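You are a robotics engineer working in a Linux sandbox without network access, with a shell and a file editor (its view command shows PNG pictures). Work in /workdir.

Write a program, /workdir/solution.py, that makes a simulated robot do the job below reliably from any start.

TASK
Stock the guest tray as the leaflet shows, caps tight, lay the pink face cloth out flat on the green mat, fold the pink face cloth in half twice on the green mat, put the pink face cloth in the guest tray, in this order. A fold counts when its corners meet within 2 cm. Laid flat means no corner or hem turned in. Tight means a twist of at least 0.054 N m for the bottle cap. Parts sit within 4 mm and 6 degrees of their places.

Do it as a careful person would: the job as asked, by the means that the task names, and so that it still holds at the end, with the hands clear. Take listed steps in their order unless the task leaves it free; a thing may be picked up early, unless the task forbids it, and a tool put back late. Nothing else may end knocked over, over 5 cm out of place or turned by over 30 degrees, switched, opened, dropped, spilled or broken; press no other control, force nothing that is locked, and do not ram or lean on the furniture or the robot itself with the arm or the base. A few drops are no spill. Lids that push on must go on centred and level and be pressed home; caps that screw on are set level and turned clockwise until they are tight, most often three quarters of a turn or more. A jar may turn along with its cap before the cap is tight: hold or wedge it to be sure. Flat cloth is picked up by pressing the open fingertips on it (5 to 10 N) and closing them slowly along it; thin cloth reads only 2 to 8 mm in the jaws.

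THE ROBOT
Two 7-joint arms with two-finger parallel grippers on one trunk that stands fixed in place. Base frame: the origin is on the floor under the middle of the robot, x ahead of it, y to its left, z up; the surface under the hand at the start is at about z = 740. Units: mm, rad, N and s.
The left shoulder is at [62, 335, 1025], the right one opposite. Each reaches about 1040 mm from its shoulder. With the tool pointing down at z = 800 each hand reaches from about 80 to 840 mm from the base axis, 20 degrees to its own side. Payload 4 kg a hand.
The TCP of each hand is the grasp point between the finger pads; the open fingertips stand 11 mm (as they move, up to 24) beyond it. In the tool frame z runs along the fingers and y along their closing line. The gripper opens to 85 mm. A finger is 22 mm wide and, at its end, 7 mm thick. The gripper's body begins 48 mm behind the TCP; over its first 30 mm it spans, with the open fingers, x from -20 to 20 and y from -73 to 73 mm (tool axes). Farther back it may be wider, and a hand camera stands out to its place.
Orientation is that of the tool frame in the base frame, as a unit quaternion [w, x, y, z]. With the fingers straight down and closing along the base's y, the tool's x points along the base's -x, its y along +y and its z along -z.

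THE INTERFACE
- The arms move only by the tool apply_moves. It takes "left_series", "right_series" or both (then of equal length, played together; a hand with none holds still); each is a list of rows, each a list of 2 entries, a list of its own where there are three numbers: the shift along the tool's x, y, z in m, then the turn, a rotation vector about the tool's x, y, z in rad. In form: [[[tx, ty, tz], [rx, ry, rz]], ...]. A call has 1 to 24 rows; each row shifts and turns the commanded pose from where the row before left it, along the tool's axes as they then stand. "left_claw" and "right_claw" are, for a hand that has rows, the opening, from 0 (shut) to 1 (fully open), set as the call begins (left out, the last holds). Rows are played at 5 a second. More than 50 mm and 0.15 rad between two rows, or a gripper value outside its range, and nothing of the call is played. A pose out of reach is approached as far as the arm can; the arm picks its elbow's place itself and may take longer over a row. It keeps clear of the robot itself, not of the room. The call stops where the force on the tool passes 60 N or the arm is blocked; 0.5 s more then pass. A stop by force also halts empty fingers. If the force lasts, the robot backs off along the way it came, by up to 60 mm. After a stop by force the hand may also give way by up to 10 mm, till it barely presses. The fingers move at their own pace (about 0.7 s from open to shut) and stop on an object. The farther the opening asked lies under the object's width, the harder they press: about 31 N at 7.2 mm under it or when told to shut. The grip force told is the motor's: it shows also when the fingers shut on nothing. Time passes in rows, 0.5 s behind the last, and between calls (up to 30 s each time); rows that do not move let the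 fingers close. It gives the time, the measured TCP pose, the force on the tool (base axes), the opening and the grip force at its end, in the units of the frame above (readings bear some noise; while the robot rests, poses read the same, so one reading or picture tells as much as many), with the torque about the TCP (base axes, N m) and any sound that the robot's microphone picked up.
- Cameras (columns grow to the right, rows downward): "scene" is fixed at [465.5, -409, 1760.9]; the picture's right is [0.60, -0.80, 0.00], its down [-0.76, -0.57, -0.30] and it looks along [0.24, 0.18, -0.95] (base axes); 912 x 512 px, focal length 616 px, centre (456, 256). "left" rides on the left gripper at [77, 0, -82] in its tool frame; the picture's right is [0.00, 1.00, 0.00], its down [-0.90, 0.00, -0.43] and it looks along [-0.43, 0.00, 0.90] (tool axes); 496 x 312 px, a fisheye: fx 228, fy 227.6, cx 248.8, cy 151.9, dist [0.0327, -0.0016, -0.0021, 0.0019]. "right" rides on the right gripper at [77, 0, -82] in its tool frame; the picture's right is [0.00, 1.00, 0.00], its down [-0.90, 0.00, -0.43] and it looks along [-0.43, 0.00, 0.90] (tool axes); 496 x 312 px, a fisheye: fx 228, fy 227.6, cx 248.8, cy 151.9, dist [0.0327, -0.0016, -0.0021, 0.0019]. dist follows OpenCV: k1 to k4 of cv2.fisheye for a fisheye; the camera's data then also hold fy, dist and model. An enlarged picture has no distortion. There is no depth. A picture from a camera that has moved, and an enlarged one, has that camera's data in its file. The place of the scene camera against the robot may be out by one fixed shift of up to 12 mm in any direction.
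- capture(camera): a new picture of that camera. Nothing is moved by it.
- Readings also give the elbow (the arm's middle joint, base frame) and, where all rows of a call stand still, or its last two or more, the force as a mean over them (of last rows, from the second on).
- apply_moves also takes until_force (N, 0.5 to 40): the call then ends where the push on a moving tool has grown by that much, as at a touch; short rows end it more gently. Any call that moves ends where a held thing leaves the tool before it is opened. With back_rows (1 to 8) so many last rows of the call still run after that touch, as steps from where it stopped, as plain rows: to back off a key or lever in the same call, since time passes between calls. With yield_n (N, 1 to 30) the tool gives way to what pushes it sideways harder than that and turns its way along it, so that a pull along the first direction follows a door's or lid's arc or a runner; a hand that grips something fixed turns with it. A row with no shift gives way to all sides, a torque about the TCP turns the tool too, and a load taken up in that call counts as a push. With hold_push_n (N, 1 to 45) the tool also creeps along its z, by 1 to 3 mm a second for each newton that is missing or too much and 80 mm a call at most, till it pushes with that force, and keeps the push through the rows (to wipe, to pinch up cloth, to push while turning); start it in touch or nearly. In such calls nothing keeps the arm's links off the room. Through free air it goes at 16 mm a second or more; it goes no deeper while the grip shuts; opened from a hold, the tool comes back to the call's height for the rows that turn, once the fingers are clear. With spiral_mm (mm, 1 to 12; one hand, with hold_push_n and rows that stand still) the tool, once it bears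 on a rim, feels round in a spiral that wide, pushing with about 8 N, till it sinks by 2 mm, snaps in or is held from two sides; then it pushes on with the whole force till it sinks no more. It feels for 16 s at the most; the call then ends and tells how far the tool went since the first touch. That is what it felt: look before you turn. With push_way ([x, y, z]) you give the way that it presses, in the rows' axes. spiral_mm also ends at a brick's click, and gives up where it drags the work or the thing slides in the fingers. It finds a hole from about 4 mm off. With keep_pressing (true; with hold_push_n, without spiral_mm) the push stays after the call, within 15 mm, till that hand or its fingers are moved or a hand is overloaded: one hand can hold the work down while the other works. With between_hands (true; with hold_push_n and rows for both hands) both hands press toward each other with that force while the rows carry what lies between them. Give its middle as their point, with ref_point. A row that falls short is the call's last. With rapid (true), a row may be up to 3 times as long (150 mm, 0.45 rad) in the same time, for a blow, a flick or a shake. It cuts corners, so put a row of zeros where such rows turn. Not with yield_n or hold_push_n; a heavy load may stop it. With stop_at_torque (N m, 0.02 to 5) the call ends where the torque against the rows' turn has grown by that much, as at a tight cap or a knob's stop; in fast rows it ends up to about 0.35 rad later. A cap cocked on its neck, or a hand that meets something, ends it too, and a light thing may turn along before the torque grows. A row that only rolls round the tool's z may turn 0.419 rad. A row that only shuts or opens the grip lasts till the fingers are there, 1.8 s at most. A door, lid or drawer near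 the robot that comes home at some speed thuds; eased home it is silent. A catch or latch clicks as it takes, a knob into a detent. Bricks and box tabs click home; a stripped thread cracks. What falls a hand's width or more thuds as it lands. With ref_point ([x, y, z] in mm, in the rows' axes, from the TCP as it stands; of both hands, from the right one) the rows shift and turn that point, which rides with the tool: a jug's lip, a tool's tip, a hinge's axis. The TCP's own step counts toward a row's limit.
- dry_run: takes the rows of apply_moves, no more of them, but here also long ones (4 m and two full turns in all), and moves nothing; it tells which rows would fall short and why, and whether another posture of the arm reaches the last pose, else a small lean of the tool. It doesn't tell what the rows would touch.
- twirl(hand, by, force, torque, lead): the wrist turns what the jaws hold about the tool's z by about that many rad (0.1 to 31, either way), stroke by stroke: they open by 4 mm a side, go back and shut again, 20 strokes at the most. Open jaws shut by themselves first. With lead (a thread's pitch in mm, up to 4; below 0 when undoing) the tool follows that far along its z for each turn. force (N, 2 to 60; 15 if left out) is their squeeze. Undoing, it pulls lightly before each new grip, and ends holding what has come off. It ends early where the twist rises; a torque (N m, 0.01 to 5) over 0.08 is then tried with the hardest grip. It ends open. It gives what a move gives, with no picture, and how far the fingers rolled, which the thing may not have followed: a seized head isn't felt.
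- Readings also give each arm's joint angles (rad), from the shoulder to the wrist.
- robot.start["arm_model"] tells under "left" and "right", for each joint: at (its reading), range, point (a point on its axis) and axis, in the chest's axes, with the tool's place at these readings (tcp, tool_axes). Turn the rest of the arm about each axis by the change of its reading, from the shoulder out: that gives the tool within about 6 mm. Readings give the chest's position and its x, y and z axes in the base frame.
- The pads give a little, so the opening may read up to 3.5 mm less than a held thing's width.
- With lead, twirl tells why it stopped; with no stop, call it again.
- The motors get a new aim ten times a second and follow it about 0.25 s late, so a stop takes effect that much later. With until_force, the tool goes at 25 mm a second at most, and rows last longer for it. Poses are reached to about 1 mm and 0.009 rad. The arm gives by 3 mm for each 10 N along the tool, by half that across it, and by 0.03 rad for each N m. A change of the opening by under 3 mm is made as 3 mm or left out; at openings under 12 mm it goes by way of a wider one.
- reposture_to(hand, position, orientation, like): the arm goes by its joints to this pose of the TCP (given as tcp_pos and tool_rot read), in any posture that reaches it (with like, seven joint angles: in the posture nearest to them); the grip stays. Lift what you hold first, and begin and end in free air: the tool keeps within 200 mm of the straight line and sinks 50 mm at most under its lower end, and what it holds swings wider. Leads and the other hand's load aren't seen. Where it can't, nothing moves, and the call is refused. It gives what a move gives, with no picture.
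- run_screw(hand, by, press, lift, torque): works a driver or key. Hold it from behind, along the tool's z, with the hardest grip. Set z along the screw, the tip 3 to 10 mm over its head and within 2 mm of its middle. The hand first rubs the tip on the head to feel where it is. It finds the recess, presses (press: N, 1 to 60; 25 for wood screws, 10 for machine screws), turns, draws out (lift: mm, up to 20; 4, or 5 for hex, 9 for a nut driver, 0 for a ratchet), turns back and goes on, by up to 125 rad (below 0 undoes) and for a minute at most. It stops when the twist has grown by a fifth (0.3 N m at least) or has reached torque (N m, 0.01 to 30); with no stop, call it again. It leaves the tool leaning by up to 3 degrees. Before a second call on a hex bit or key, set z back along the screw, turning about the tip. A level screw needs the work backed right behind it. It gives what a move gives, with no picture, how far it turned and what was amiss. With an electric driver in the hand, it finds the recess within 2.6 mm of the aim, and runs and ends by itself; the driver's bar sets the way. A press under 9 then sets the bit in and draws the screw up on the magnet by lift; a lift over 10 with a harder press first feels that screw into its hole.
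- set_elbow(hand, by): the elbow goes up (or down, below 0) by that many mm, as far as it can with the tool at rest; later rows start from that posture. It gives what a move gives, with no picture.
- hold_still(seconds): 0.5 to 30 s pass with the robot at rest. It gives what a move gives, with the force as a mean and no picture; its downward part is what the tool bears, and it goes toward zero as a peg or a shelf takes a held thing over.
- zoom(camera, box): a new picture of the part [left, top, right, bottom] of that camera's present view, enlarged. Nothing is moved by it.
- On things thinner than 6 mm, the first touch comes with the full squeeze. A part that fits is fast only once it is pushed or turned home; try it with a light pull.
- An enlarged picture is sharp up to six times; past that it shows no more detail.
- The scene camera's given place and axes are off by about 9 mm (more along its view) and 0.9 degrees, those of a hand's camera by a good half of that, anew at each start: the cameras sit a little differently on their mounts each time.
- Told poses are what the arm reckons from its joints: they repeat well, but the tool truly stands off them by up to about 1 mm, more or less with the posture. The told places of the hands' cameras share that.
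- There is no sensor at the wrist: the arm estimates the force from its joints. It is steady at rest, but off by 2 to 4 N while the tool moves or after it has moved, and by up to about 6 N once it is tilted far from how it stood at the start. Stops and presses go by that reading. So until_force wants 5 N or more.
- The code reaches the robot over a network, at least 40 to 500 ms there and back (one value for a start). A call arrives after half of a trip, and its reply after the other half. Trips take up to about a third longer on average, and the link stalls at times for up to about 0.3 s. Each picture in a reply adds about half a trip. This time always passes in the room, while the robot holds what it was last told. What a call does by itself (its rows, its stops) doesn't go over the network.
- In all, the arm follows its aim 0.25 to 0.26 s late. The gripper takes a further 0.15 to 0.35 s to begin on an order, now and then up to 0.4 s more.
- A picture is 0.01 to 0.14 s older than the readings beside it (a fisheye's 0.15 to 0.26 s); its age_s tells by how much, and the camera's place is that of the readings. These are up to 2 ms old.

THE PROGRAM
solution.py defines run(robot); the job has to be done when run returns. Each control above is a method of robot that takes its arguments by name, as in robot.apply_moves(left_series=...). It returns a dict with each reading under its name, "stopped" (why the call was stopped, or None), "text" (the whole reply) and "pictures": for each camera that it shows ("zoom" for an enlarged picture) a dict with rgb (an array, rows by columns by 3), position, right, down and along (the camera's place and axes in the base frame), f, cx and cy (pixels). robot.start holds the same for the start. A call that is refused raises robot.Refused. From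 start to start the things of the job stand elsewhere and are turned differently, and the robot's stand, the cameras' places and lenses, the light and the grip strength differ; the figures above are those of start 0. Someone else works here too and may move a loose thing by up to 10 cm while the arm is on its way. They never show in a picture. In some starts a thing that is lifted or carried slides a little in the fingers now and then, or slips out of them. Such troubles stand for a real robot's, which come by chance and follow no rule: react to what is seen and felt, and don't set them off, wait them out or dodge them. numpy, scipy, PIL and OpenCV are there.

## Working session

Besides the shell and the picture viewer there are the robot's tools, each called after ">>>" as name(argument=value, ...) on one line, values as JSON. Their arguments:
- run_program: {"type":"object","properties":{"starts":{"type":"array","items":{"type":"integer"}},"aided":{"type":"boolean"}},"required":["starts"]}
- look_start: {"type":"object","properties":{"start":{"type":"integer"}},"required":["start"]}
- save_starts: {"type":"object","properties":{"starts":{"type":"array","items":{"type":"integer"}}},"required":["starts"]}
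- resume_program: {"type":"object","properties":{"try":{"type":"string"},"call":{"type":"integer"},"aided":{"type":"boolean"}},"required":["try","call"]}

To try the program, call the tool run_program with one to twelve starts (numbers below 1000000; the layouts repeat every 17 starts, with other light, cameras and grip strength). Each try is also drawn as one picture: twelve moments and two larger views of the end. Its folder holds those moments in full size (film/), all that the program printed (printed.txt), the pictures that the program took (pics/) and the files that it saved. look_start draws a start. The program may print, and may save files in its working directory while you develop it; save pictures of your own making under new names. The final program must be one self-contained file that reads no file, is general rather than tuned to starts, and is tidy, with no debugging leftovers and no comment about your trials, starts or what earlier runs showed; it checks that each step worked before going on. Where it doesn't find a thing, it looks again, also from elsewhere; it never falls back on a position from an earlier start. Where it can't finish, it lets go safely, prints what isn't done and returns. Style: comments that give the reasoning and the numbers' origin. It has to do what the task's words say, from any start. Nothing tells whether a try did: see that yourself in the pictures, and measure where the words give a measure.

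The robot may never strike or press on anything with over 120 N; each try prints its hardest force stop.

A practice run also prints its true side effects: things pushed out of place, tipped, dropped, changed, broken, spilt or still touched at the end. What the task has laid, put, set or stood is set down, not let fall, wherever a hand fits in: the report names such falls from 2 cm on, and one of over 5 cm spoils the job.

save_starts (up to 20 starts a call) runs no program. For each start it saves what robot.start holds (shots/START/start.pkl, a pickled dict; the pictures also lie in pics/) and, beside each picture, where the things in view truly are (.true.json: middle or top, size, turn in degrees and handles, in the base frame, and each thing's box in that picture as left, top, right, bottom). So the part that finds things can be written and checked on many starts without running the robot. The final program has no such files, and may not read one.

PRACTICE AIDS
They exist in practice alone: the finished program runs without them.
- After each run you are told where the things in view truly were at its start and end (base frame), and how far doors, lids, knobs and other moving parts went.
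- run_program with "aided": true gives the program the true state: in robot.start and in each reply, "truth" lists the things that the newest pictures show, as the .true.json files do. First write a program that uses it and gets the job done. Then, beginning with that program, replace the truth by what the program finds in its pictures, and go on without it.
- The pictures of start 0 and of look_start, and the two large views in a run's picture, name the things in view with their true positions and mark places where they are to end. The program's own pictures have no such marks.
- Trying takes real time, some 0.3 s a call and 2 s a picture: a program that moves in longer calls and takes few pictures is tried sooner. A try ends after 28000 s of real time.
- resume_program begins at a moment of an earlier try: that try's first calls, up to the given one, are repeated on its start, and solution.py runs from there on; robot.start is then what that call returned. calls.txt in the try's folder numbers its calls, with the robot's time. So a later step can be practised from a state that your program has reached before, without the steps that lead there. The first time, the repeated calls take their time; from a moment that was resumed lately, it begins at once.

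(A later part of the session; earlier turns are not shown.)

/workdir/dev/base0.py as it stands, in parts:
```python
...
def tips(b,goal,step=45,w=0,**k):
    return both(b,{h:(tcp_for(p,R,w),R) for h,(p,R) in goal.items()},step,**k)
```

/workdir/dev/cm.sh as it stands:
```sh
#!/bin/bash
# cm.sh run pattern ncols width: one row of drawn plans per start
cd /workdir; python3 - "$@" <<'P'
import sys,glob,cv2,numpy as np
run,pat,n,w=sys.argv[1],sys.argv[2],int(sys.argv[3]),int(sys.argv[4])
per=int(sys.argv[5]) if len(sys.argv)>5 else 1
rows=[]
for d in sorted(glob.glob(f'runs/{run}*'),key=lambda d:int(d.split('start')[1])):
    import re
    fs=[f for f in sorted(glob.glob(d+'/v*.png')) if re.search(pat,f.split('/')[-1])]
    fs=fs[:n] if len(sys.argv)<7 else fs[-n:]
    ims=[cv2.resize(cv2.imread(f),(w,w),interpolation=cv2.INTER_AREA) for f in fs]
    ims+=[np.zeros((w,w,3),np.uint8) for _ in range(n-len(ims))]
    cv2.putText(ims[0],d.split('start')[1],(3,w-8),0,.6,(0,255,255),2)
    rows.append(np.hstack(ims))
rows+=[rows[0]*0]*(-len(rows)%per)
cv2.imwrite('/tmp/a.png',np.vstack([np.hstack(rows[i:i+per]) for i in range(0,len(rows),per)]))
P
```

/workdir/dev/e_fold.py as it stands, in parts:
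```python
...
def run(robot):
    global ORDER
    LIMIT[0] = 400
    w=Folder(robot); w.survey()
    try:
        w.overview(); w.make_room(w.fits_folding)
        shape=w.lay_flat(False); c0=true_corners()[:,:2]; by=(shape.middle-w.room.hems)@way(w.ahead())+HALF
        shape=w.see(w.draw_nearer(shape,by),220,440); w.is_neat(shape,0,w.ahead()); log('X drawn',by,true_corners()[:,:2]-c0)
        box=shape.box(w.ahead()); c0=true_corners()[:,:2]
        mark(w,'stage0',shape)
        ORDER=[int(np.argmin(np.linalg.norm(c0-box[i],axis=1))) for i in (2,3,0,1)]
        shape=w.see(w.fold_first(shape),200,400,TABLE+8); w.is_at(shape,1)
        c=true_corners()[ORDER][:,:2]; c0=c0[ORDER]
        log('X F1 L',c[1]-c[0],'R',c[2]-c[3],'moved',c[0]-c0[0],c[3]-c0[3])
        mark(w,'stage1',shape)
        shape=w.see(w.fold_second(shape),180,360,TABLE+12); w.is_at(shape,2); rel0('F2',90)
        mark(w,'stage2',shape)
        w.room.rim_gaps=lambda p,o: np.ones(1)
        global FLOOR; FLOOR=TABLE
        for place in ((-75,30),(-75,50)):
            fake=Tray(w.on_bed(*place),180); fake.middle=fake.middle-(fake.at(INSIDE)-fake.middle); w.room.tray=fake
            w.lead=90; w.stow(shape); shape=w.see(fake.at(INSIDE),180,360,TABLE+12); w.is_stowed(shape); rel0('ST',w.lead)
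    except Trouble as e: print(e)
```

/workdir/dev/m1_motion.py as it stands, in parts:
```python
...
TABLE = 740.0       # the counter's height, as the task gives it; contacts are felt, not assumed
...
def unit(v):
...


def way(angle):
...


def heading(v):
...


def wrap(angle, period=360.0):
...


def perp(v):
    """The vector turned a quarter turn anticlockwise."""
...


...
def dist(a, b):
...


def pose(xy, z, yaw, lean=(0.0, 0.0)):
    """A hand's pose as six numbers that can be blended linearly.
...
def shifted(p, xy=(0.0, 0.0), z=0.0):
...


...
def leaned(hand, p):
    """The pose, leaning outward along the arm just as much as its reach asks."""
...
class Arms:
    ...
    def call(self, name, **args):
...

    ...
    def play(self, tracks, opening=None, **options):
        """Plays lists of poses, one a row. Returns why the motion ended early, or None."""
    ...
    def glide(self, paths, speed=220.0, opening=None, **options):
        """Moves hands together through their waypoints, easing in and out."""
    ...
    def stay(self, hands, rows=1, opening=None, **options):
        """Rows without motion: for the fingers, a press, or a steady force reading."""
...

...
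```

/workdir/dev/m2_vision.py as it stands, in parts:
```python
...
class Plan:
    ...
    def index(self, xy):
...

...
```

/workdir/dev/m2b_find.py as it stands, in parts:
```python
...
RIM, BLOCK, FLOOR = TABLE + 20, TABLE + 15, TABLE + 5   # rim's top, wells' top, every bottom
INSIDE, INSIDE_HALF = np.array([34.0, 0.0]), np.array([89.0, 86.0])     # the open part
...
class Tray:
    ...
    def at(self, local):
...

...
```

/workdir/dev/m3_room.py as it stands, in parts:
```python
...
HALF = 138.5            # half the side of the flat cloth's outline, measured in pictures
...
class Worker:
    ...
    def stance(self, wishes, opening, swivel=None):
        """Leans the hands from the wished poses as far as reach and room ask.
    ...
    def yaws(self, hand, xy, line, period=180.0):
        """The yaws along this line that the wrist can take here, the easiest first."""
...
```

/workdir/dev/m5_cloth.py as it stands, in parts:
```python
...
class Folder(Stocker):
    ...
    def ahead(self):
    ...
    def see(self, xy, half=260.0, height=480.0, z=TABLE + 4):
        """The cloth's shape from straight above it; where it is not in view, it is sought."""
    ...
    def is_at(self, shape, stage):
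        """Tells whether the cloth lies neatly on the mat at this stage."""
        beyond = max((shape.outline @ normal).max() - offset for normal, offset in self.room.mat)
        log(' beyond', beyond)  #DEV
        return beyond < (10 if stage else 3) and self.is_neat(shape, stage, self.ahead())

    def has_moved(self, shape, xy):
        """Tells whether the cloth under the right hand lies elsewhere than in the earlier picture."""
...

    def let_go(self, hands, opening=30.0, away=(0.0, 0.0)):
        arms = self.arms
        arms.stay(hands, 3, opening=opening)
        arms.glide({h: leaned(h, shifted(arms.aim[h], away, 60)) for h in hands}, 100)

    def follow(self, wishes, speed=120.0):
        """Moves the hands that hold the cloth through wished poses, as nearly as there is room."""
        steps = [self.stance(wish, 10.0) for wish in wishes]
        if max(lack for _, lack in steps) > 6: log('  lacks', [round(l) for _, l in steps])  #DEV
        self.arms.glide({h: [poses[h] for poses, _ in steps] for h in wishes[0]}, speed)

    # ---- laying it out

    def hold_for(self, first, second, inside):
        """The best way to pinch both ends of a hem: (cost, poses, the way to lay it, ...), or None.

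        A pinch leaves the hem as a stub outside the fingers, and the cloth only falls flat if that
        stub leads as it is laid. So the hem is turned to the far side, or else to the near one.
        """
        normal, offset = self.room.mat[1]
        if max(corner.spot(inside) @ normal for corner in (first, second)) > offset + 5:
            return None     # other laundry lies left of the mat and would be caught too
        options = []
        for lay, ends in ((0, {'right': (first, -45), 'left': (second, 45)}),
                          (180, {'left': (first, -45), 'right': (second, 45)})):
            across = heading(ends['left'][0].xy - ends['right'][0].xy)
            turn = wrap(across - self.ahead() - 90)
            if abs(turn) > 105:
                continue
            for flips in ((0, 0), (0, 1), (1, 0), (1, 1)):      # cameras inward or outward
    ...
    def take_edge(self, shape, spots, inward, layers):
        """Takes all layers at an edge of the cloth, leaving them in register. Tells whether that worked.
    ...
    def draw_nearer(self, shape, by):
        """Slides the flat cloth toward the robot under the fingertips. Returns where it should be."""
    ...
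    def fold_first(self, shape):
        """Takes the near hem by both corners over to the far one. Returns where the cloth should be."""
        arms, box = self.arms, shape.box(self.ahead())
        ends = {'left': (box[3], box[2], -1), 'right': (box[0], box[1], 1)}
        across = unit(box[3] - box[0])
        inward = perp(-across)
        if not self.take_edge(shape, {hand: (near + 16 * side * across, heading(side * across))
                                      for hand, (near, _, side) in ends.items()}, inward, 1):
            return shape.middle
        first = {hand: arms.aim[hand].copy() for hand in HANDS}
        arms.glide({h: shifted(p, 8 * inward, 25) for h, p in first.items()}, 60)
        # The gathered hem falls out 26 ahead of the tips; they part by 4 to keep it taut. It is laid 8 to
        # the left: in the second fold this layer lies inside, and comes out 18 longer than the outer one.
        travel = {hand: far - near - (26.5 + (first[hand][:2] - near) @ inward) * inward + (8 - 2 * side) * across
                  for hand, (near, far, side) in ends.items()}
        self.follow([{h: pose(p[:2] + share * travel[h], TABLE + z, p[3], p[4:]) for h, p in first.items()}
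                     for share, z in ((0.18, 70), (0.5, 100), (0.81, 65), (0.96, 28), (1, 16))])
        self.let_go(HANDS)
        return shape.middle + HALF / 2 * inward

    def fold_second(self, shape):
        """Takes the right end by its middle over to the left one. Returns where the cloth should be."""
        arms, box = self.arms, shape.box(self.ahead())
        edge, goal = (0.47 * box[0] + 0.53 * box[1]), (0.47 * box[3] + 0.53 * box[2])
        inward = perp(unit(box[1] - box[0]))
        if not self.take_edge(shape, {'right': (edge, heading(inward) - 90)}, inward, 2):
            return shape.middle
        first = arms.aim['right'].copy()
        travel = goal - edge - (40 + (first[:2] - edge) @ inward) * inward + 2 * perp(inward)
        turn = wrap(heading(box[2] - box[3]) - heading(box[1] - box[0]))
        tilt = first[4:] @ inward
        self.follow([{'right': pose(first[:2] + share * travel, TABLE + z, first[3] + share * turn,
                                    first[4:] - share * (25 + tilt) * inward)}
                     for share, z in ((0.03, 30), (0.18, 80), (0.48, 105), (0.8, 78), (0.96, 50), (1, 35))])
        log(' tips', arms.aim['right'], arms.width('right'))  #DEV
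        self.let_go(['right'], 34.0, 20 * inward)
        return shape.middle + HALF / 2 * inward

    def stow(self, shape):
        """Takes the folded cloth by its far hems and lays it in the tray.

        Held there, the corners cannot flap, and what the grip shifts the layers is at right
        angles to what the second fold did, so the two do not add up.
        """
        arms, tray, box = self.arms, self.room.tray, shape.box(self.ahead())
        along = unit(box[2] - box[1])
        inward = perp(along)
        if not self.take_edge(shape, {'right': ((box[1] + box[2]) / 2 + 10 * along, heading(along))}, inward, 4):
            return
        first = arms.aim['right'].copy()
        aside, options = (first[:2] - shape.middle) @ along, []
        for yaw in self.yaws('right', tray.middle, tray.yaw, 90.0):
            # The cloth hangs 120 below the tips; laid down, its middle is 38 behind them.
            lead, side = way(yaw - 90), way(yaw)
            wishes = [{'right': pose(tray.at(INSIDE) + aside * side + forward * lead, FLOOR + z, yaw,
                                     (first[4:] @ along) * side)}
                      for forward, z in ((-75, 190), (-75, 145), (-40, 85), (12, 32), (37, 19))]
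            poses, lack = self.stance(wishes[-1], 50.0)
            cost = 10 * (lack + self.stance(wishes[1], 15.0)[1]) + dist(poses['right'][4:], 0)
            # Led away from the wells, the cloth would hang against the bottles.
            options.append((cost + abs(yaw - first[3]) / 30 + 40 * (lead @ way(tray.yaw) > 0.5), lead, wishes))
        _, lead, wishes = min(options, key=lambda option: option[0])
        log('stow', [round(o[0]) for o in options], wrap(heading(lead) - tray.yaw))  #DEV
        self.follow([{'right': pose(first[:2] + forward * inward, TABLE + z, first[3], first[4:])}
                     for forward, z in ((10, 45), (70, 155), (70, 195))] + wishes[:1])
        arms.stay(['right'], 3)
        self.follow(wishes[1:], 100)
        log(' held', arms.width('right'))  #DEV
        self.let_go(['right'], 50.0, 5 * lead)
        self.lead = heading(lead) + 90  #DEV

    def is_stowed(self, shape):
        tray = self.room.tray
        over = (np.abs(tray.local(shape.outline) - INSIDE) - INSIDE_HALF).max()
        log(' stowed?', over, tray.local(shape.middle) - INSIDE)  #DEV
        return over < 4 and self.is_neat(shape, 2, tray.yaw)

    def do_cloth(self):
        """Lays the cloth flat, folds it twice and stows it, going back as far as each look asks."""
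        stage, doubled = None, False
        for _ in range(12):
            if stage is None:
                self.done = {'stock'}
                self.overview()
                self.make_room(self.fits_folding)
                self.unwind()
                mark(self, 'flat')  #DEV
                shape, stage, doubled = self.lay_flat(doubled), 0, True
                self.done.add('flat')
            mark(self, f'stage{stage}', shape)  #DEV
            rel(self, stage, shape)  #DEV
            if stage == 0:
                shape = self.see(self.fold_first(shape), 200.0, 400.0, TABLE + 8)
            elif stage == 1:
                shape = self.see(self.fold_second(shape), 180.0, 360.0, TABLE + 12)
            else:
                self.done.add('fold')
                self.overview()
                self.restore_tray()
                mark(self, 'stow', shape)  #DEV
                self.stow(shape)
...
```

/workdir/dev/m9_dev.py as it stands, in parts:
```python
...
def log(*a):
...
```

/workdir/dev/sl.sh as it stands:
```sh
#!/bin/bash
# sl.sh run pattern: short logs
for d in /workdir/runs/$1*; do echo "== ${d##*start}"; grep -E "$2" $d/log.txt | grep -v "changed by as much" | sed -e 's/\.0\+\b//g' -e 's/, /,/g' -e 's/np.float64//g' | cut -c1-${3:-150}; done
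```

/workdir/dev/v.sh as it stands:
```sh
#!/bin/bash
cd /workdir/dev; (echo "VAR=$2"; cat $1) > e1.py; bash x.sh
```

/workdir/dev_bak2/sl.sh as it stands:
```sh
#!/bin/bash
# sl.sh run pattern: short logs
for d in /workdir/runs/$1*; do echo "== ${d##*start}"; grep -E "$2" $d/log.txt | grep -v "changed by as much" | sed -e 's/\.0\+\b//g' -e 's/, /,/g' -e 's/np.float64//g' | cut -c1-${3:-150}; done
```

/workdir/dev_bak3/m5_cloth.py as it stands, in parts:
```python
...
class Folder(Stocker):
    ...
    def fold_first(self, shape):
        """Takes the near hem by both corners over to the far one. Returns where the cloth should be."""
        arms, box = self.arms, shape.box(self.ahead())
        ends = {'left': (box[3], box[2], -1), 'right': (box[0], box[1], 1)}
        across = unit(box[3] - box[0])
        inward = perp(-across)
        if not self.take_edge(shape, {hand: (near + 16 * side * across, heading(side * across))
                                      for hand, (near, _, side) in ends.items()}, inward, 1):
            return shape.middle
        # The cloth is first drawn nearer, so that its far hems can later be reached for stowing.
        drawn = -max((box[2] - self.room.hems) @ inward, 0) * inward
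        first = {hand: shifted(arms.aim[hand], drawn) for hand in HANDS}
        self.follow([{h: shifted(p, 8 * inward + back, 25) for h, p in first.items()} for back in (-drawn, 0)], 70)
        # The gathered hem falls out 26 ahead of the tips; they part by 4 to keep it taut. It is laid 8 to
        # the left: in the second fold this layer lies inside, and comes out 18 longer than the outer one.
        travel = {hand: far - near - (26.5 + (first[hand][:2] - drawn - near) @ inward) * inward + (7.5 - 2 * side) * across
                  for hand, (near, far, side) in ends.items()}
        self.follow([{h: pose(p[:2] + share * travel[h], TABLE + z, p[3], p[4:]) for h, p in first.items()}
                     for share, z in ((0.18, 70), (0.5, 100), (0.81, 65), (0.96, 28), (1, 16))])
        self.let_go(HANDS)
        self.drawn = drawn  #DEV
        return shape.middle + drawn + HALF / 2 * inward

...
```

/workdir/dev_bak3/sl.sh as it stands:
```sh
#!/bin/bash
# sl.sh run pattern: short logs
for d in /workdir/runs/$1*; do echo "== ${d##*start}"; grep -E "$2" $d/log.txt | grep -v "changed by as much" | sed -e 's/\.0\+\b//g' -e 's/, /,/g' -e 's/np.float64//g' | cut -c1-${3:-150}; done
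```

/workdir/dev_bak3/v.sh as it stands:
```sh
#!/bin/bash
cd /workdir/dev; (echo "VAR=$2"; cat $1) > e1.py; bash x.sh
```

```bash
cd /workdir; python3 - <<'E'
p='dev/m5_cloth.py'; s=open(p).read()
old=s[s.index("    def let_go(self"):s.index("    # ---- laying it out")]
s=s.replace(old,'''    def let_go(self, hands, opening=30.0, away=(0.0, 0.0)):
        """Opens and lifts the hands. If their move was cut short, they first set the cloth down."""
        arms = self.arms
        high = [h for h in hands if arms.aim[h][2] > TABLE + 45 and arms.width(h) > 0.8]
        if high:
            arms.glide({h: pose(arms.aim[h], TABLE + 30, arms.aim[h][3], arms.aim[h][4:]) for h in high}, 25, until_force=8)
        arms.stay(hands, 3, opening=opening)
        arms.glide({h: leaned(h, shifted(arms.aim[h], away, 60)) for h in hands}, 100)

    def follow(self, wishes, speed=120.0):
        """Moves the hands that hold the cloth through wished poses, as nearly as there is room.

        Tells whether they got to the end. A joint at its stop is mostly freed by raising the elbow.
        """
        arms, steps = self.arms, [self.stance(wish, 10.0) for wish in wishes]
        if max(lack for _, lack in steps) > 6: log('  lacks', [round(l) for _, l in steps])  #DEV
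        paths = {h: np.array([arms.aim[h]] + [poses[h] for poses, _ in steps]) for h in wishes[0]}
        for _ in range(3):
            cut = arms.glide({h: path[1:] for h, path in paths.items()}, speed)
            if cut != 'out of reach':
                break
            for hand in paths:
                arms.call('set_elbow', hand=hand, by=150)
            gaps = sum(np.linalg.norm(np.linspace(path[:-1, :3], path[1:, :3], 20) - arms.aim[h][:3], axis=2)
                       for h, path in paths.items())
            paths = {h: path[gaps.min(0).argmin():] for h, path in paths.items()}
        return not cut

''')
old=s[s.index("    def stow(self"):s.index("    def is_stowed")]
s=s.replace(old,'''    def stow(self, shape):
        """Takes the folded cloth by its far hems and lays it in the tray.

        Held there, the corners cannot flap, and what the grip shifts the layers is at right
        angles to what the second fold did, so the two do not add up.
        """
        arms, tray, box = self.arms, self.room.tray, shape.box(self.ahead())
        along = unit(box[2] - box[1])
        inward = perp(along)
        if not self.take_edge(shape, {'right': ((box[1] + box[2]) / 2 + 10 * along, heading(along))}, inward, 4):
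            return
        first = arms.aim['right'].copy()
        aside, options = (first[:2] - shape.middle) @ along, []
        for yaw in self.yaws('right', tray.middle, tray.yaw, 90.0):
            # The cloth hangs 120 below the tips. Laid down, its middle is 29 behind them; it is put 6
            # short of the tray's, as the outer finger needs room. The hand ends leaning as it took hold.
            lead, side = way(yaw - 90), way(yaw)
            wishes = [{'right': pose(tray.at(INSIDE) + aside * side + forward * lead, FLOOR + z, yaw,
                                     (first[4:] @ along) * side - tilt * lead)}
                      for forward, z, tilt in ((-75, 190, 0), (-75, 145, 5), (-42, 85, 12), (5, 30, 15), (23, 12, 15))]
            last = shifted(wishes[-1]['right'], 18 * lead)
            poses, lack = self.stance({'right': last}, 50.0)
            cost = 10 * (lack + self.stance(wishes[1], 15.0)[1]) + 4 * dist(poses['right'][4:], last[4:])
            # Led away from the wells, the cloth would hang close to the bottles.
            options.append((cost + abs(yaw - first[3]) / 30 + 20 * (lead @ way(tray.yaw) > 0.5), lead, wishes))
        _, lead, wishes = min(options, key=lambda option: option[0])
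        log('stow', [round(o[0]) for o in options], wrap(heading(lead) - tray.yaw))  #DEV
        self.follow([{'right': pose(first[:2] + forward * inward, TABLE + z, first[3], first[4:] * share)}
                     for forward, z, share in ((10, 45, 1), (70, 155, 1), (70, 195, 0.7))] + wishes[:1])
        arms.stay(['right'], 3)
        if self.follow(wishes[1:], 100):
            log(' held', arms.width('right'))  #DEV
            # The grip is undone as it was made: the top finger pins the layers while the hems unroll.
            arms.stay(['right'], 2, hold_push_n=4)
            for width in np.linspace(arms.width('right'), 50.0, 4)[1:]:
                step = (width - arms.width('right')) / 2 * lead
                arms.play({'right': [shifted(arms.aim['right'], step)] * 2}, width, hold_push_n=4)
        self.let_go(['right'], 50.0, 6 * lead)
        self.lead = heading(lead) + 90  #DEV

''')
s=s.replace("(8 - 2 * side)","(7.5 - 2 * side)").replace("(26.5 + (first[hand][:2]","(27 - side + (first[hand][:2]").replace("(40 + (first[:2] - edge) @ inward) * inward + 2 * perp","(42 + (first[:2] - edge) @ inward) * inward + 1 * perp")
open(p,'w').write(s)
E
grep -n "travel = " -A1 dev/m5_cloth.py; bash dev/sl.sh 04[689] '^X F[12]|^X 2'
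```

```text
299:        travel = {hand: far - near - (27 - side + (first[hand][:2] - near) @ inward) * inward + (7.5 - 2 * side) * across
300-                  for hand, (near, far, side) in ends.items()}
--
314:        travel = goal - edge - (42 + (first[:2] - edge) @ inward) * inward + 1 * perp(inward)
315-        turn = wrap(heading(box[2] - box[3]) - heading(box[1] - box[0]))
== 241
X F1 L [-2,9] R [1,8]
X 2 [[9,-2],[14,-2],[1,-2]] z [3,9,14,26] spread 14
== 242
X F1 L [-4,3] R [-4,3]
X 2 [[3,-2],[18,1],[3,2]] z [3,8,13,25] spread 18
X F1 L [1,5] R [2,3]
X 2 [[5,1],[10,6],[-5,5]] z [3,9,20,28] spread 15
X F1 L [2,3] R [3,1]
X 2 [[3,3],[13,5],[-2,4]] z [3,9,14,23] spread 15
== 243
X F1 L [-4,3] R [-2,1]
X 2 [[2,-3],[19,-6],[2,1]] z [4,10,15,24] spread 20
== 244
X F1 L [-4,8] R [0,9]
X 2 [[7,-3],[11,-2],[1,-2]] z [4,9,14,26] spread 11
== 249
X F1 L [-1,9] R [9,7] moved [-4,2] [2,0]
X F2 [[8,2],[25,-3],[11,-7]] z [3,8,8,24] spread 25
== 250
X F1 L [-4,9] R [4,6] moved [6,0] [2,-1]
X F2 [[8,-3],[19,3],[10,0]] z [3,7,11,23] spread 19
== 251
X F1 L [-5,9] R [0,12] moved [4,-1] [2,-1]
X F2 [[9,-5],[19,-8],[6,-3]] z [4,9,12,21] spread 21
== 252
X F1 L [-6,13] R [3,12] moved [5,-1] [3,-1]
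X F2 [[12,-5],[12,-6],[10,-9]] z [3,9,15,26] spread 13
== 253
X F1 L [-5,10] R [7,12] moved [6,0] [0,-1]
X F2 [[9,-3],[8,-5],[6,-11]] z [4,9,15,24] spread 13
== 254
X F1 L [-1,12] R [13,10] moved [6,-3] [-1,-1]
X F2 [[12,-1],[13,-4],[7,-15]] z [3,9,14,26] spread 17
== 255
X F1 L [-1,3] R [2,7] moved [3,-2] [7,2]
X F2 [[3,-1],[5,0],[-3,-1]] z [4,11,18,25] spread 8
== 257
X F1 L [-4,7] R [6,5] moved [5,0] [1,1]
X F2 [[7,-2],[11,-4],[1,-8]] z [3,8,15,24] spread 12
```

```bash
cd /workdir; sed -i 's/(27 - side + (first/(28 + 3 * side + (first/; s/(7.5 - 2 \* side)/(7 - 2 * side)/; s/(42 + (first\[:2\] - edge) @ inward) \* inward + 1 \* perp(inward)/(43 + (first[:2] - edge) @ inward) * inward/' dev/m5_cloth.py; sed -i "s/w.lead=90; w.stow(shape)/w.lead=90; w.room.tray.yaw=90; fake.middle=fake.middle-(fake.at(INSIDE)-w.on_bed(*place)); w.stow(shape)/; s/for place in ((-75,30),(-75,50))/for place in ((-85,30),(-85,50))/" dev/e_fold.py; grep -n "class Tray" -A22 dev/m2b_find.py; bash dev/v.sh e_fold.py 0
```

```text
62:class Tray:
63-    def __init__(self, middle, yaw):
64-        self.middle, self.yaw = np.asarray(middle, float), float(yaw)
65-
66-    def at(self, local):
67-        return self.middle + np.asarray(local, float) @ spin(self.yaw).T
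68-
69-    def local(self, xy):
70-        return (np.asarray(xy, float) - self.middle) @ spin(self.yaw)
71-
72-    def well(self, kind):
73-        return self.at(WELLS[kind][0])
74-
75-    def corners(self):
76-        return self.at(TRAY_HALF * [(1, 1), (-1, 1), (-1, -1), (1, -1)])
77-
78-    def outside(self, xy):
79-        """The distance beyond the rim; below zero within it."""
80-        over = np.abs(self.local(xy)) - TRAY_HALF
81-        return np.linalg.norm(np.maximum(over, 0), axis=-1) + np.minimum(over.max(-1), 0)
82-
83-
84-def find_tray(view, around, half=420.0):
built
```

```bash
cd /workdir; python3 - <<'E'
p='dev/m5_cloth.py'; s=open(p).read()
s=s.replace('''        """Tells whether the cloth lies neatly on the mat at this stage."""
        beyond = max((shape.outline @ normal).max() - offset for normal, offset in self.room.mat)
''','''        """Tells whether the cloth lies neatly on the mat at this stage."""
        points = shape.outline
        if stage == 0 and 'flat' in self.done:      # drawn nearer, the half that is to be lifted may overhang
            points = points[(points - shape.middle) @ way(self.ahead()) > 10]
        beyond = max((points @ normal).max() - offset for normal, offset in self.room.mat)
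''')
s=s.replace('''            if stage == 0:
                shape = self.see(self.fold_first''','''            too_far = (shape.middle - self.room.hems) @ way(self.ahead()) + HALF
            if stage == 0 and too_far > 15:
                shape = self.see(self.draw_nearer(shape, too_far), 220.0, 440.0)
            elif stage == 0:
                shape = self.see(self.fold_first''')
s=s.replace("for _ in range(12):\n            if stage is None","for _ in range(16):\n            if stage is None")
open(p,'w').write(s)
E
bash dev/v.sh e_fold.py 0
```

```text
built
```

>>> run_program(starts=[258,259,260,266], aided=true)

```text
start 258: the program ran to its end; ended at 403 s after 183 calls; force stops 0; side effects: none; picture: runs/053_start258/film.png
truly, at the start (base frame, mm): guest tray middle [508.0, -359.0, 750.0], turned -54.0 degrees; little shampoo bottle middle [593.0, -400.0, 780.0], turned -54.0 degrees; little lotion bottle middle [536.0, -319.0, 780.0], turned -54.0 degrees; round soap middle [520.0, -446.0, 757.0], turned -54.0 degrees; bottle cap middle [524.0, -382.0, 753.0], turned -54.0 degrees; bottle cap middle [455.0, -372.0, 753.0], turned -54.0 degrees; pink face cloth middle [772.0, -415.0, 762.0], its own corners [[813.0, -356.0, 746.0], [722.0, -398.0, 743.0], [730.0, -549.0, 743.0], [871.0, -377.0, 744.0]], 32% lying open; green mat top [640.0, -115.0, 740.0], turned -90.0 degrees; guest tray inside top [527.0, -386.0, 745.0], turned -54.0 degrees; yellow t-shirt middle [624.0, 154.0, 763.0], its own corners (two of the hem, then the upper outer ends) [[535.0, 135.0, 742.0], [605.0, 76.0, 755.0], [679.0, 67.0, 751.0], [589.0, 256.0, 741.0]], the middle of its top edge [731.0, 122.0, 754.0], 24% lying open
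truly, at the end (base frame, mm): guest tray middle [388.0, -439.0, 750.0], turned -30.0 degrees; little shampoo bottle middle [483.0, -441.0, 780.0], turned -30.0 degrees; little lotion bottle middle [398.0, -391.0, 780.0], turned -30.0 degrees; round soap middle [435.0, -513.0, 757.0], turned -30.0 degrees; bottle cap middle [412.0, -453.0, 753.0], turned -30.0 degrees; bottle cap middle [346.0, -472.0, 753.0], turned -30.0 degrees; pink face cloth middle [506.0, -115.0, 743.0], its own corners [[364.0, 23.0, 745.0], [642.0, 24.0, 744.0], [644.0, -253.0, 746.0], [368.0, -252.0, 751.0]], 100% lying open; green mat top [640.0, -115.0, 740.0], turned -90.0 degrees; guest tray inside top [417.0, -455.0, 745.0], turned -30.0 degrees; folded blue t-shirt middle [611.0, 394.0, 770.0], turned -89.0 degrees; folded blue t-shirt middle [607.0, 387.0, 750.0], turned -91.0 degrees; yellow t-shirt middle [624.0, 154.0, 763.0], its own corners (two of the hem, then the upper outer ends) [[535.0, 135.0, 742.0], [605.0, 76.0, 755.0], [679.0, 67.0, 751.0], [589.0, 256.0, 741.0]], the middle of its top edge [731.0, 122.0, 754.0], 24% lying open
time limit of development

start 259: the program ran to its end; ended at 286 s after 155 calls; force stops 0; side effects: none; picture: runs/053_start259/film.png
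truly, at the start (base frame, mm): guest tray middle [453.0, -431.0, 750.0], turned -165.0 degrees; little shampoo bottle middle [384.0, -496.0, 780.0], turned -165.0 degrees; little lotion bottle middle [480.0, -471.0, 780.0], turned -165.0 degrees; round soap middle [367.0, -411.0, 757.0], turned -165.0 degrees; bottle cap middle [426.0, -438.0, 753.0], turned -165.0 degrees; bottle cap middle [460.0, -377.0, 753.0], turned -165.0 degrees; pink face cloth middle [808.0, -403.0, 760.0], its own corners [[818.0, -329.0, 743.0], [752.0, -403.0, 743.0], [808.0, -546.0, 743.0], [891.0, -326.0, 744.0]], 35% lying open; green mat top [640.0, -115.0, 740.0], turned -90.0 degrees; guest tray inside top [421.0, -439.0, 745.0], turned -165.0 degrees; yellow t-shirt middle [624.0, 154.0, 763.0], its own corners (two of the hem, then the upper outer ends) [[535.0, 135.0, 742.0], [605.0, 76.0, 755.0], [679.0, 67.0, 751.0], [589.0, 256.0, 741.0]], the middle of its top edge [731.0, 122.0, 754.0], 24% lying open
truly, at the end (base frame, mm): guest tray middle [453.0, -431.0, 750.0], turned -165.0 degrees; little shampoo bottle middle [384.0, -496.0, 780.0], turned -165.0 degrees; little lotion bottle middle [480.0, -471.0, 780.0], turned -165.0 degrees; round soap middle [367.0, -411.0, 757.0], turned -165.0 degrees; bottle cap middle [426.0, -438.0, 753.0], turned -165.0 degrees; bottle cap middle [460.0, -377.0, 753.0], turned -165.0 degrees; pink face cloth middle [548.0, -65.0, 755.0], its own corners [[603.0, 5.0, 748.0], [614.0, -1.0, 756.0], [613.0, -7.0, 764.0], [604.0, -3.0, 743.0]], 25% lying open; green mat top [640.0, -115.0, 740.0], turned -90.0 degrees; guest tray inside top [421.0, -439.0, 745.0], turned -165.0 degrees; yellow t-shirt middle [624.0, 154.0, 763.0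], its own corners (two of the hem, then the upper outer ends) [[535.0, 135.0, 742.0], [605.0, 76.0, 755.0], [679.0, 67.0, 751.0], [589.0, 256.0, 741.0]], the middle of its top edge [731.0, 122.0, 754.0], 24% lying open; folded blue t-shirt middle [611.0, 394.0, 770.0], turned -89.0 degrees; folded blue t-shirt middle [607.0, 387.0, 750.0], turned -91.0 degrees

start 260: the program ran to its end; ended at 299 s after 164 calls; force stops 0; side effects: none; picture: runs/053_start260/film.png
truly, at the start (base frame, mm): guest tray middle [552.0, -373.0, 750.0], turned -89.0 degrees; little shampoo bottle middle [600.0, -455.0, 780.0], turned -89.0 degrees; little lotion bottle middle [597.0, -356.0, 780.0], turned -89.0 degrees; round soap middle [513.0, -452.0, 757.0], turned -89.0 degrees; bottle cap middle [552.0, -401.0, 753.0], turned -89.0 degrees; bottle cap middle [501.0, -355.0, 753.0], turned -89.0 degrees; pink face cloth middle [756.0, -453.0, 760.0], its own corners [[775.0, -377.0, 747.0], [700.0, -441.0, 743.0], [732.0, -595.0, 743.0], [850.0, -390.0, 744.0]], 35% lying open; green mat top [640.0, -165.0, 740.0], turned -90.0 degrees; guest tray inside top [552.0, -407.0, 745.0], turned -89.0 degrees; yellow t-shirt middle [624.0, 105.0, 763.0], its own corners (two of the hem, then the upper outer ends) [[535.0, 85.0, 742.0], [605.0, 26.0, 755.0], [679.0, 17.0, 751.0], [589.0, 206.0, 741.0]], the middle of its top edge [731.0, 72.0, 754.0], 24% lying open
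truly, at the end (base frame, mm): guest tray middle [553.0, -492.0, 750.0], turned -88.0 degrees; little shampoo bottle middle [602.0, -574.0, 780.0], turned -88.0 degrees; little lotion bottle middle [598.0, -475.0, 780.0], turned -88.0 degrees; round soap middle [515.0, -572.0, 757.0], turned -88.0 degrees; bottle cap middle [554.0, -520.0, 753.0], turned -88.0 degrees; bottle cap middle [502.0, -474.0, 753.0], turned -88.0 degrees; pink face cloth middle [553.0, -116.0, 756.0], its own corners [[613.0, -37.0, 743.0], [619.0, -50.0, 748.0], [602.0, -53.0, 762.0], [587.0, -48.0, 743.0]], 25% lying open; green mat top [640.0, -165.0, 740.0], turned -90.0 degrees; guest tray inside top [554.0, -526.0, 745.0], turned -88.0 degrees; yellow t-shirt middle [624.0, 105.0, 763.0], its own corners (two of the hem, then the upper outer ends) [[535.0, 85.0, 742.0], [605.0, 26.0, 755.0], [679.0, 17.0, 751.0], [589.0, 206.0, 741.0]], the middle of its top edge [731.0, 72.0, 754.0], 24% lying open; folded blue t-shirt middle [611.0, 344.0, 770.0], turned -89.0 degrees; folded blue t-shirt middle [607.0, 337.0, 750.0], turned -91.0 degrees

start 266: the program ran to its end; ended at 271 s after 154 calls; force stops 0; side effects: none; picture: runs/053_start266/film.png
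truly, at the start (base frame, mm): guest tray middle [555.0, -536.0, 750.0], turned 124.0 degrees; little shampoo bottle middle [470.0, -494.0, 780.0], turned 124.0 degrees; little lotion bottle middle [526.0, -575.0, 780.0], turned 124.0 degrees; round soap middle [545.0, -448.0, 757.0], turned 124.0 degrees; bottle cap middle [539.0, -513.0, 753.0], turned 124.0 degrees; bottle cap middle [608.0, -524.0, 753.0], turned 124.0 degrees; pink face cloth middle [838.0, -513.0, 762.0], its own corners [[885.0, -456.0, 745.0], [790.0, -488.0, 743.0], [785.0, -643.0, 743.0], [941.0, -484.0, 744.0]], 33% lying open; green mat top [690.0, -215.0, 740.0], turned -90.0 degrees; guest tray inside top [536.0, -508.0, 745.0], turned 124.0 degrees; yellow t-shirt middle [674.0, 55.0, 763.0], its own corners (two of the hem, then the upper outer ends) [[585.0, 35.0, 742.0], [655.0, -24.0, 755.0], [729.0, -33.0, 751.0], [639.0, 156.0, 741.0]], the middle of its top edge [781.0, 22.0, 754.0], 24% lying open
truly, at the end (base frame, mm): guest tray middle [555.0, -536.0, 750.0], turned 124.0 degrees; little shampoo bottle middle [470.0, -494.0, 780.0], turned 124.0 degrees; little lotion bottle middle [526.0, -575.0, 780.0], turned 124.0 degrees; round soap middle [545.0, -448.0, 757.0], turned 124.0 degrees; bottle cap middle [539.0, -513.0, 753.0], turned 124.0 degrees; bottle cap middle [608.0, -524.0, 753.0], turned 124.0 degrees; pink face cloth middle [598.0, -164.0, 754.0], its own corners [[658.0, -94.0, 748.0], [665.0, -99.0, 755.0], [664.0, -106.0, 764.0], [658.0, -103.0, 743.0]], 25% lying open; green mat top [690.0, -215.0, 740.0], turned -90.0 degrees; guest tray inside top [536.0, -508.0, 745.0], turned 124.0 degrees; yellow t-shirt middle [674.0, 55.0, 763.0], its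 own corners (two of the hem, then the upper outer ends) [[585.0, 35.0, 742.0], [655.0, -24.0, 755.0], [729.0, -33.0, 751.0], [639.0, 156.0, 741.0]], the middle of its top edge [781.0, 22.0, 754.0], 24% lying open; folded blue t-shirt middle [661.0, 294.0, 770.0], turned -89.0 degrees; folded blue t-shirt middle [657.0, 287.0, 750.0], turned -91.0 degrees; guest tray leaflet middle [943.0, -184.0, 873.0], turned -87.0 degrees
```

```bash
cd /workdir; bash dev/sl.sh 053 '^X|pinch|held|amiss|^stow|^holds|neat|!' 150; bash dev/cm.sh 053 cloth 9 210
```

```text
== 258
  ! 39.60 ['right hand out of reach,approached as far as the arm can: row 1']
holds False 0.32 []
  ! 70.10 ['right hand out of reach,approached as far as the arm can: row 1']
 pinch [('r',4.3,[746,131,14,-16])]
holds False 0.47 []
 pinch [('r',8.2,[747,-31,0,0])]
holds False 0.44 [((0.09),27,0,(0,0)),((0.03),75,180,(1,0)),((0.02),29,0,(0,0))]
 pinch [('l',4,[746,-98,-3,-22]),('r',9.2,[751,7,12,2])]
holds True 0.42 [((0.46),3,0,(0,0)),((0.04),84,180,(0,0)),((0.03),70,180,(0,0))]
 pinch [('l',4.3,[746,-60,10,-18]),('r',11.2,[752,84,2,12])]
holds False 0.40 [((0.14),4,0,(0,0)),((0.02),64,180,(0,0))]
 pinch [('r',5,[747,-13,17,-4])]
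holds False 0.32 [((0.16),58,0,(0,0)),((0.02),58,0,(0,1)),((0.03),22,0,(0,0)),((0.02),70,0,(0,0))]
 pinch [('l',5.3,[759,-91,-0,-39]),('r',4,[744,-28,11,-5])]
holds True 0.50 [((0.06),76,180,(1,0)),((0.05),62,180,(0,0)),((0.03),46,0,(0,0))]
 pinch [('l',8.2,[752,-25,8,-4]),('r',4,[745,62,6,11])]
holds False 0.43 [((0.72),12,0,(0,0)),((0.33),45,180,(0,0)),((0.11),18,0,(0,0)),((0.04),58,180,(0,0)),((0.06),0,0,(0,0))]
 pinch [('l',4,[744,-140,-9,-8]),('r',5,[744,27,11,6])]
 neat? 0 [-1.9,-2.3,-1.1,2.6] 3.70
== 259
  ! 39.20 ['right hand out of reach,approached as far as the arm can: row 1']
holds False 0.34 []
 pinch [('r',5.2,[747,-37,19,-14])]
holds False 0.46 [((0.07),16,0,(0,0)),((0.03),46,0,(0,0))]
 pinch [('l',6.7,[747,-23,11,-5]),('r',4.4,[743,148,1,-1])]
 neat? 0 [-1.4,-3.3,-6.1,0.9] 5.49
 neat? 0 [3.4,1.5,0.4,-0.4] 2.95
X drawn 135.67 [[-135,-3],[-136,-1],[-130,-7],[-129,-1]]
  ! 147.80 ['right hand out of reach,approached as far as the arm can: row 1']
 pinch [('l',6.3,[744,-92,6,-12]),('r',6.3,[745,88,7,12])]
 neat? 1 [2.1,8.6,-3.9,1.4] 4.39
X F1 L [-2,8] R [5,9] moved [9,-2] [0,-1]
 pinch [('r',8,[744,-4,1,11])]
 neat? 2 [2,5.8,-2.5,-4.5] 3.85
X F2 [[8,-2],[4,-3],[-1,-6]] z [4,10,19,26] spread 10
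 pinch [('r',13.2,[749,89,-15,6])]
stow [3,0,6] -90
 held 12
 neat? 2 [2.1,-1.4,-0.3,2.6] 8.12
X ST [[8,0],[4,3],[-2,2]] z [3,8,17,28] spread 10
 pinch [('r',13.2,[749,90,-15,-0])]
stow [3,0,6] -90
 held 12
 neat? 2 [2.4,-1.3,-0.3,1.8] 5.63
X ST [[8,-1],[2,10],[-4,9]] z [3,8,16,24] spread 16
== 260
  ! 38 ['right hand out of reach,approached as far as the arm can: row 1']
  ! 53.20 ['right hand out of reach,approached as far as the arm can: row 1']
holds False 0.34 []
 pinch [('r',4.9,[745,-38,12,-9])]
holds False 0.50 [((0.7),15,0,(0,0)),((0.03),74,180,(0,1)),((0.02),46,0,(0,0)),((0.02),68,0,(0,0))]
 pinch [('l',4.9,[745,-19,11,-4]),('r',4.6,[744,139,-5,4])]
 neat? 0 [-3.6,-3.1,-4.8,-1.5] 5.01
 neat? 0 [0.5,1.1,-1.5,-4.8] 3.27
X drawn 128.10 [[-127,-2],[-128,3],[-123,-3],[-126,2]]
 pinch [('l',6.1,[743,-92,6,-12]),('r',6.5,[744,88,7,12])]
 neat? 1 [2.9,7,-2.9,-1.7] 11.43
X F1 L [12,13] R [24,14] moved [3,-2] [-5,0]
 pinch [('r',7.6,[745,-3,0,11])]
 neat? 2 [-1.5,7.3,4.1,-3.8] 7.97
X F2 [[11,12],[-3,13],[-4,-7]] z [3,7,13,26] spread 24
 pinch [('r',12.2,[749,87,-15,8])]
stow [3,0,6] -90
 held 10.60
 neat? 2 [5.6,-0.1,4.7,-2.9] 16.79
X ST [[8,13],[-4,13],[-6,-3]] z [3,4,9,27] spread 21
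 pinch [('r',11,[749,91,-15,-0])]
stow [3,0,6] -90
 held 9.90
 neat? 2 [1.4,-5.7,7.1,-4.6] 14.90
X ST [[11,26],[-2,32],[-5,15]] z [3,3,8,22] spread 32
== 266
  ! 37.40 ['right hand out of reach,approached as far as the arm can: row 1']
holds False 0.32 []
 pinch [('r',8,[747,-25,29,-13])]
holds False 0.41 [((0.09),16,0,(0,0))]
 pinch [('l',3,[746,-20,12,-5]),('r',4.2,[743,151,4,-2])]
 neat? 0 [-2.6,-6.1,-6.1,1] 5.97
 neat? 0 [0.9,1,0.9,-1.2] 2.54
X drawn 152.38 [[-153,-4],[-152,-1],[-146,-9],[-147,-2]]
 pinch [('l',4.6,[743,-92,6,-12]),('r',4.6,[744,89,7,12])]
 neat? 1 [0.2,7.3,-3.6,1] 3.34
X F1 L [-2,7] R [3,7] moved [6,-1] [-3,0]
 pinch [('r',7.2,[745,-3,1,11])]
 neat? 2 [0.1,4.3,-1.1,-2.3] 3.41
X F2 [[6,-1],[3,0],[-4,-2]] z [3,9,15,26] spread 10
 pinch [('r',12.2,[750,88,-15,7])]
stow [3,0,6] -90
 held 11
 neat? 2 [-0.6,-2.2,0.6,0.9] 4.38
X ST [[10,-3],[7,4],[-1,3]] z [3,7,14,26] spread 13
 pinch [('r',12.2,[750,90,-15,-0])]
stow [3,0,6] -90
 held 11
 neat? 2 [1.3,-2.3,0.3,-1] 4.23
X ST [[9,0],[4,7],[-3,6]] z [3,8,15,24] spread 13
```

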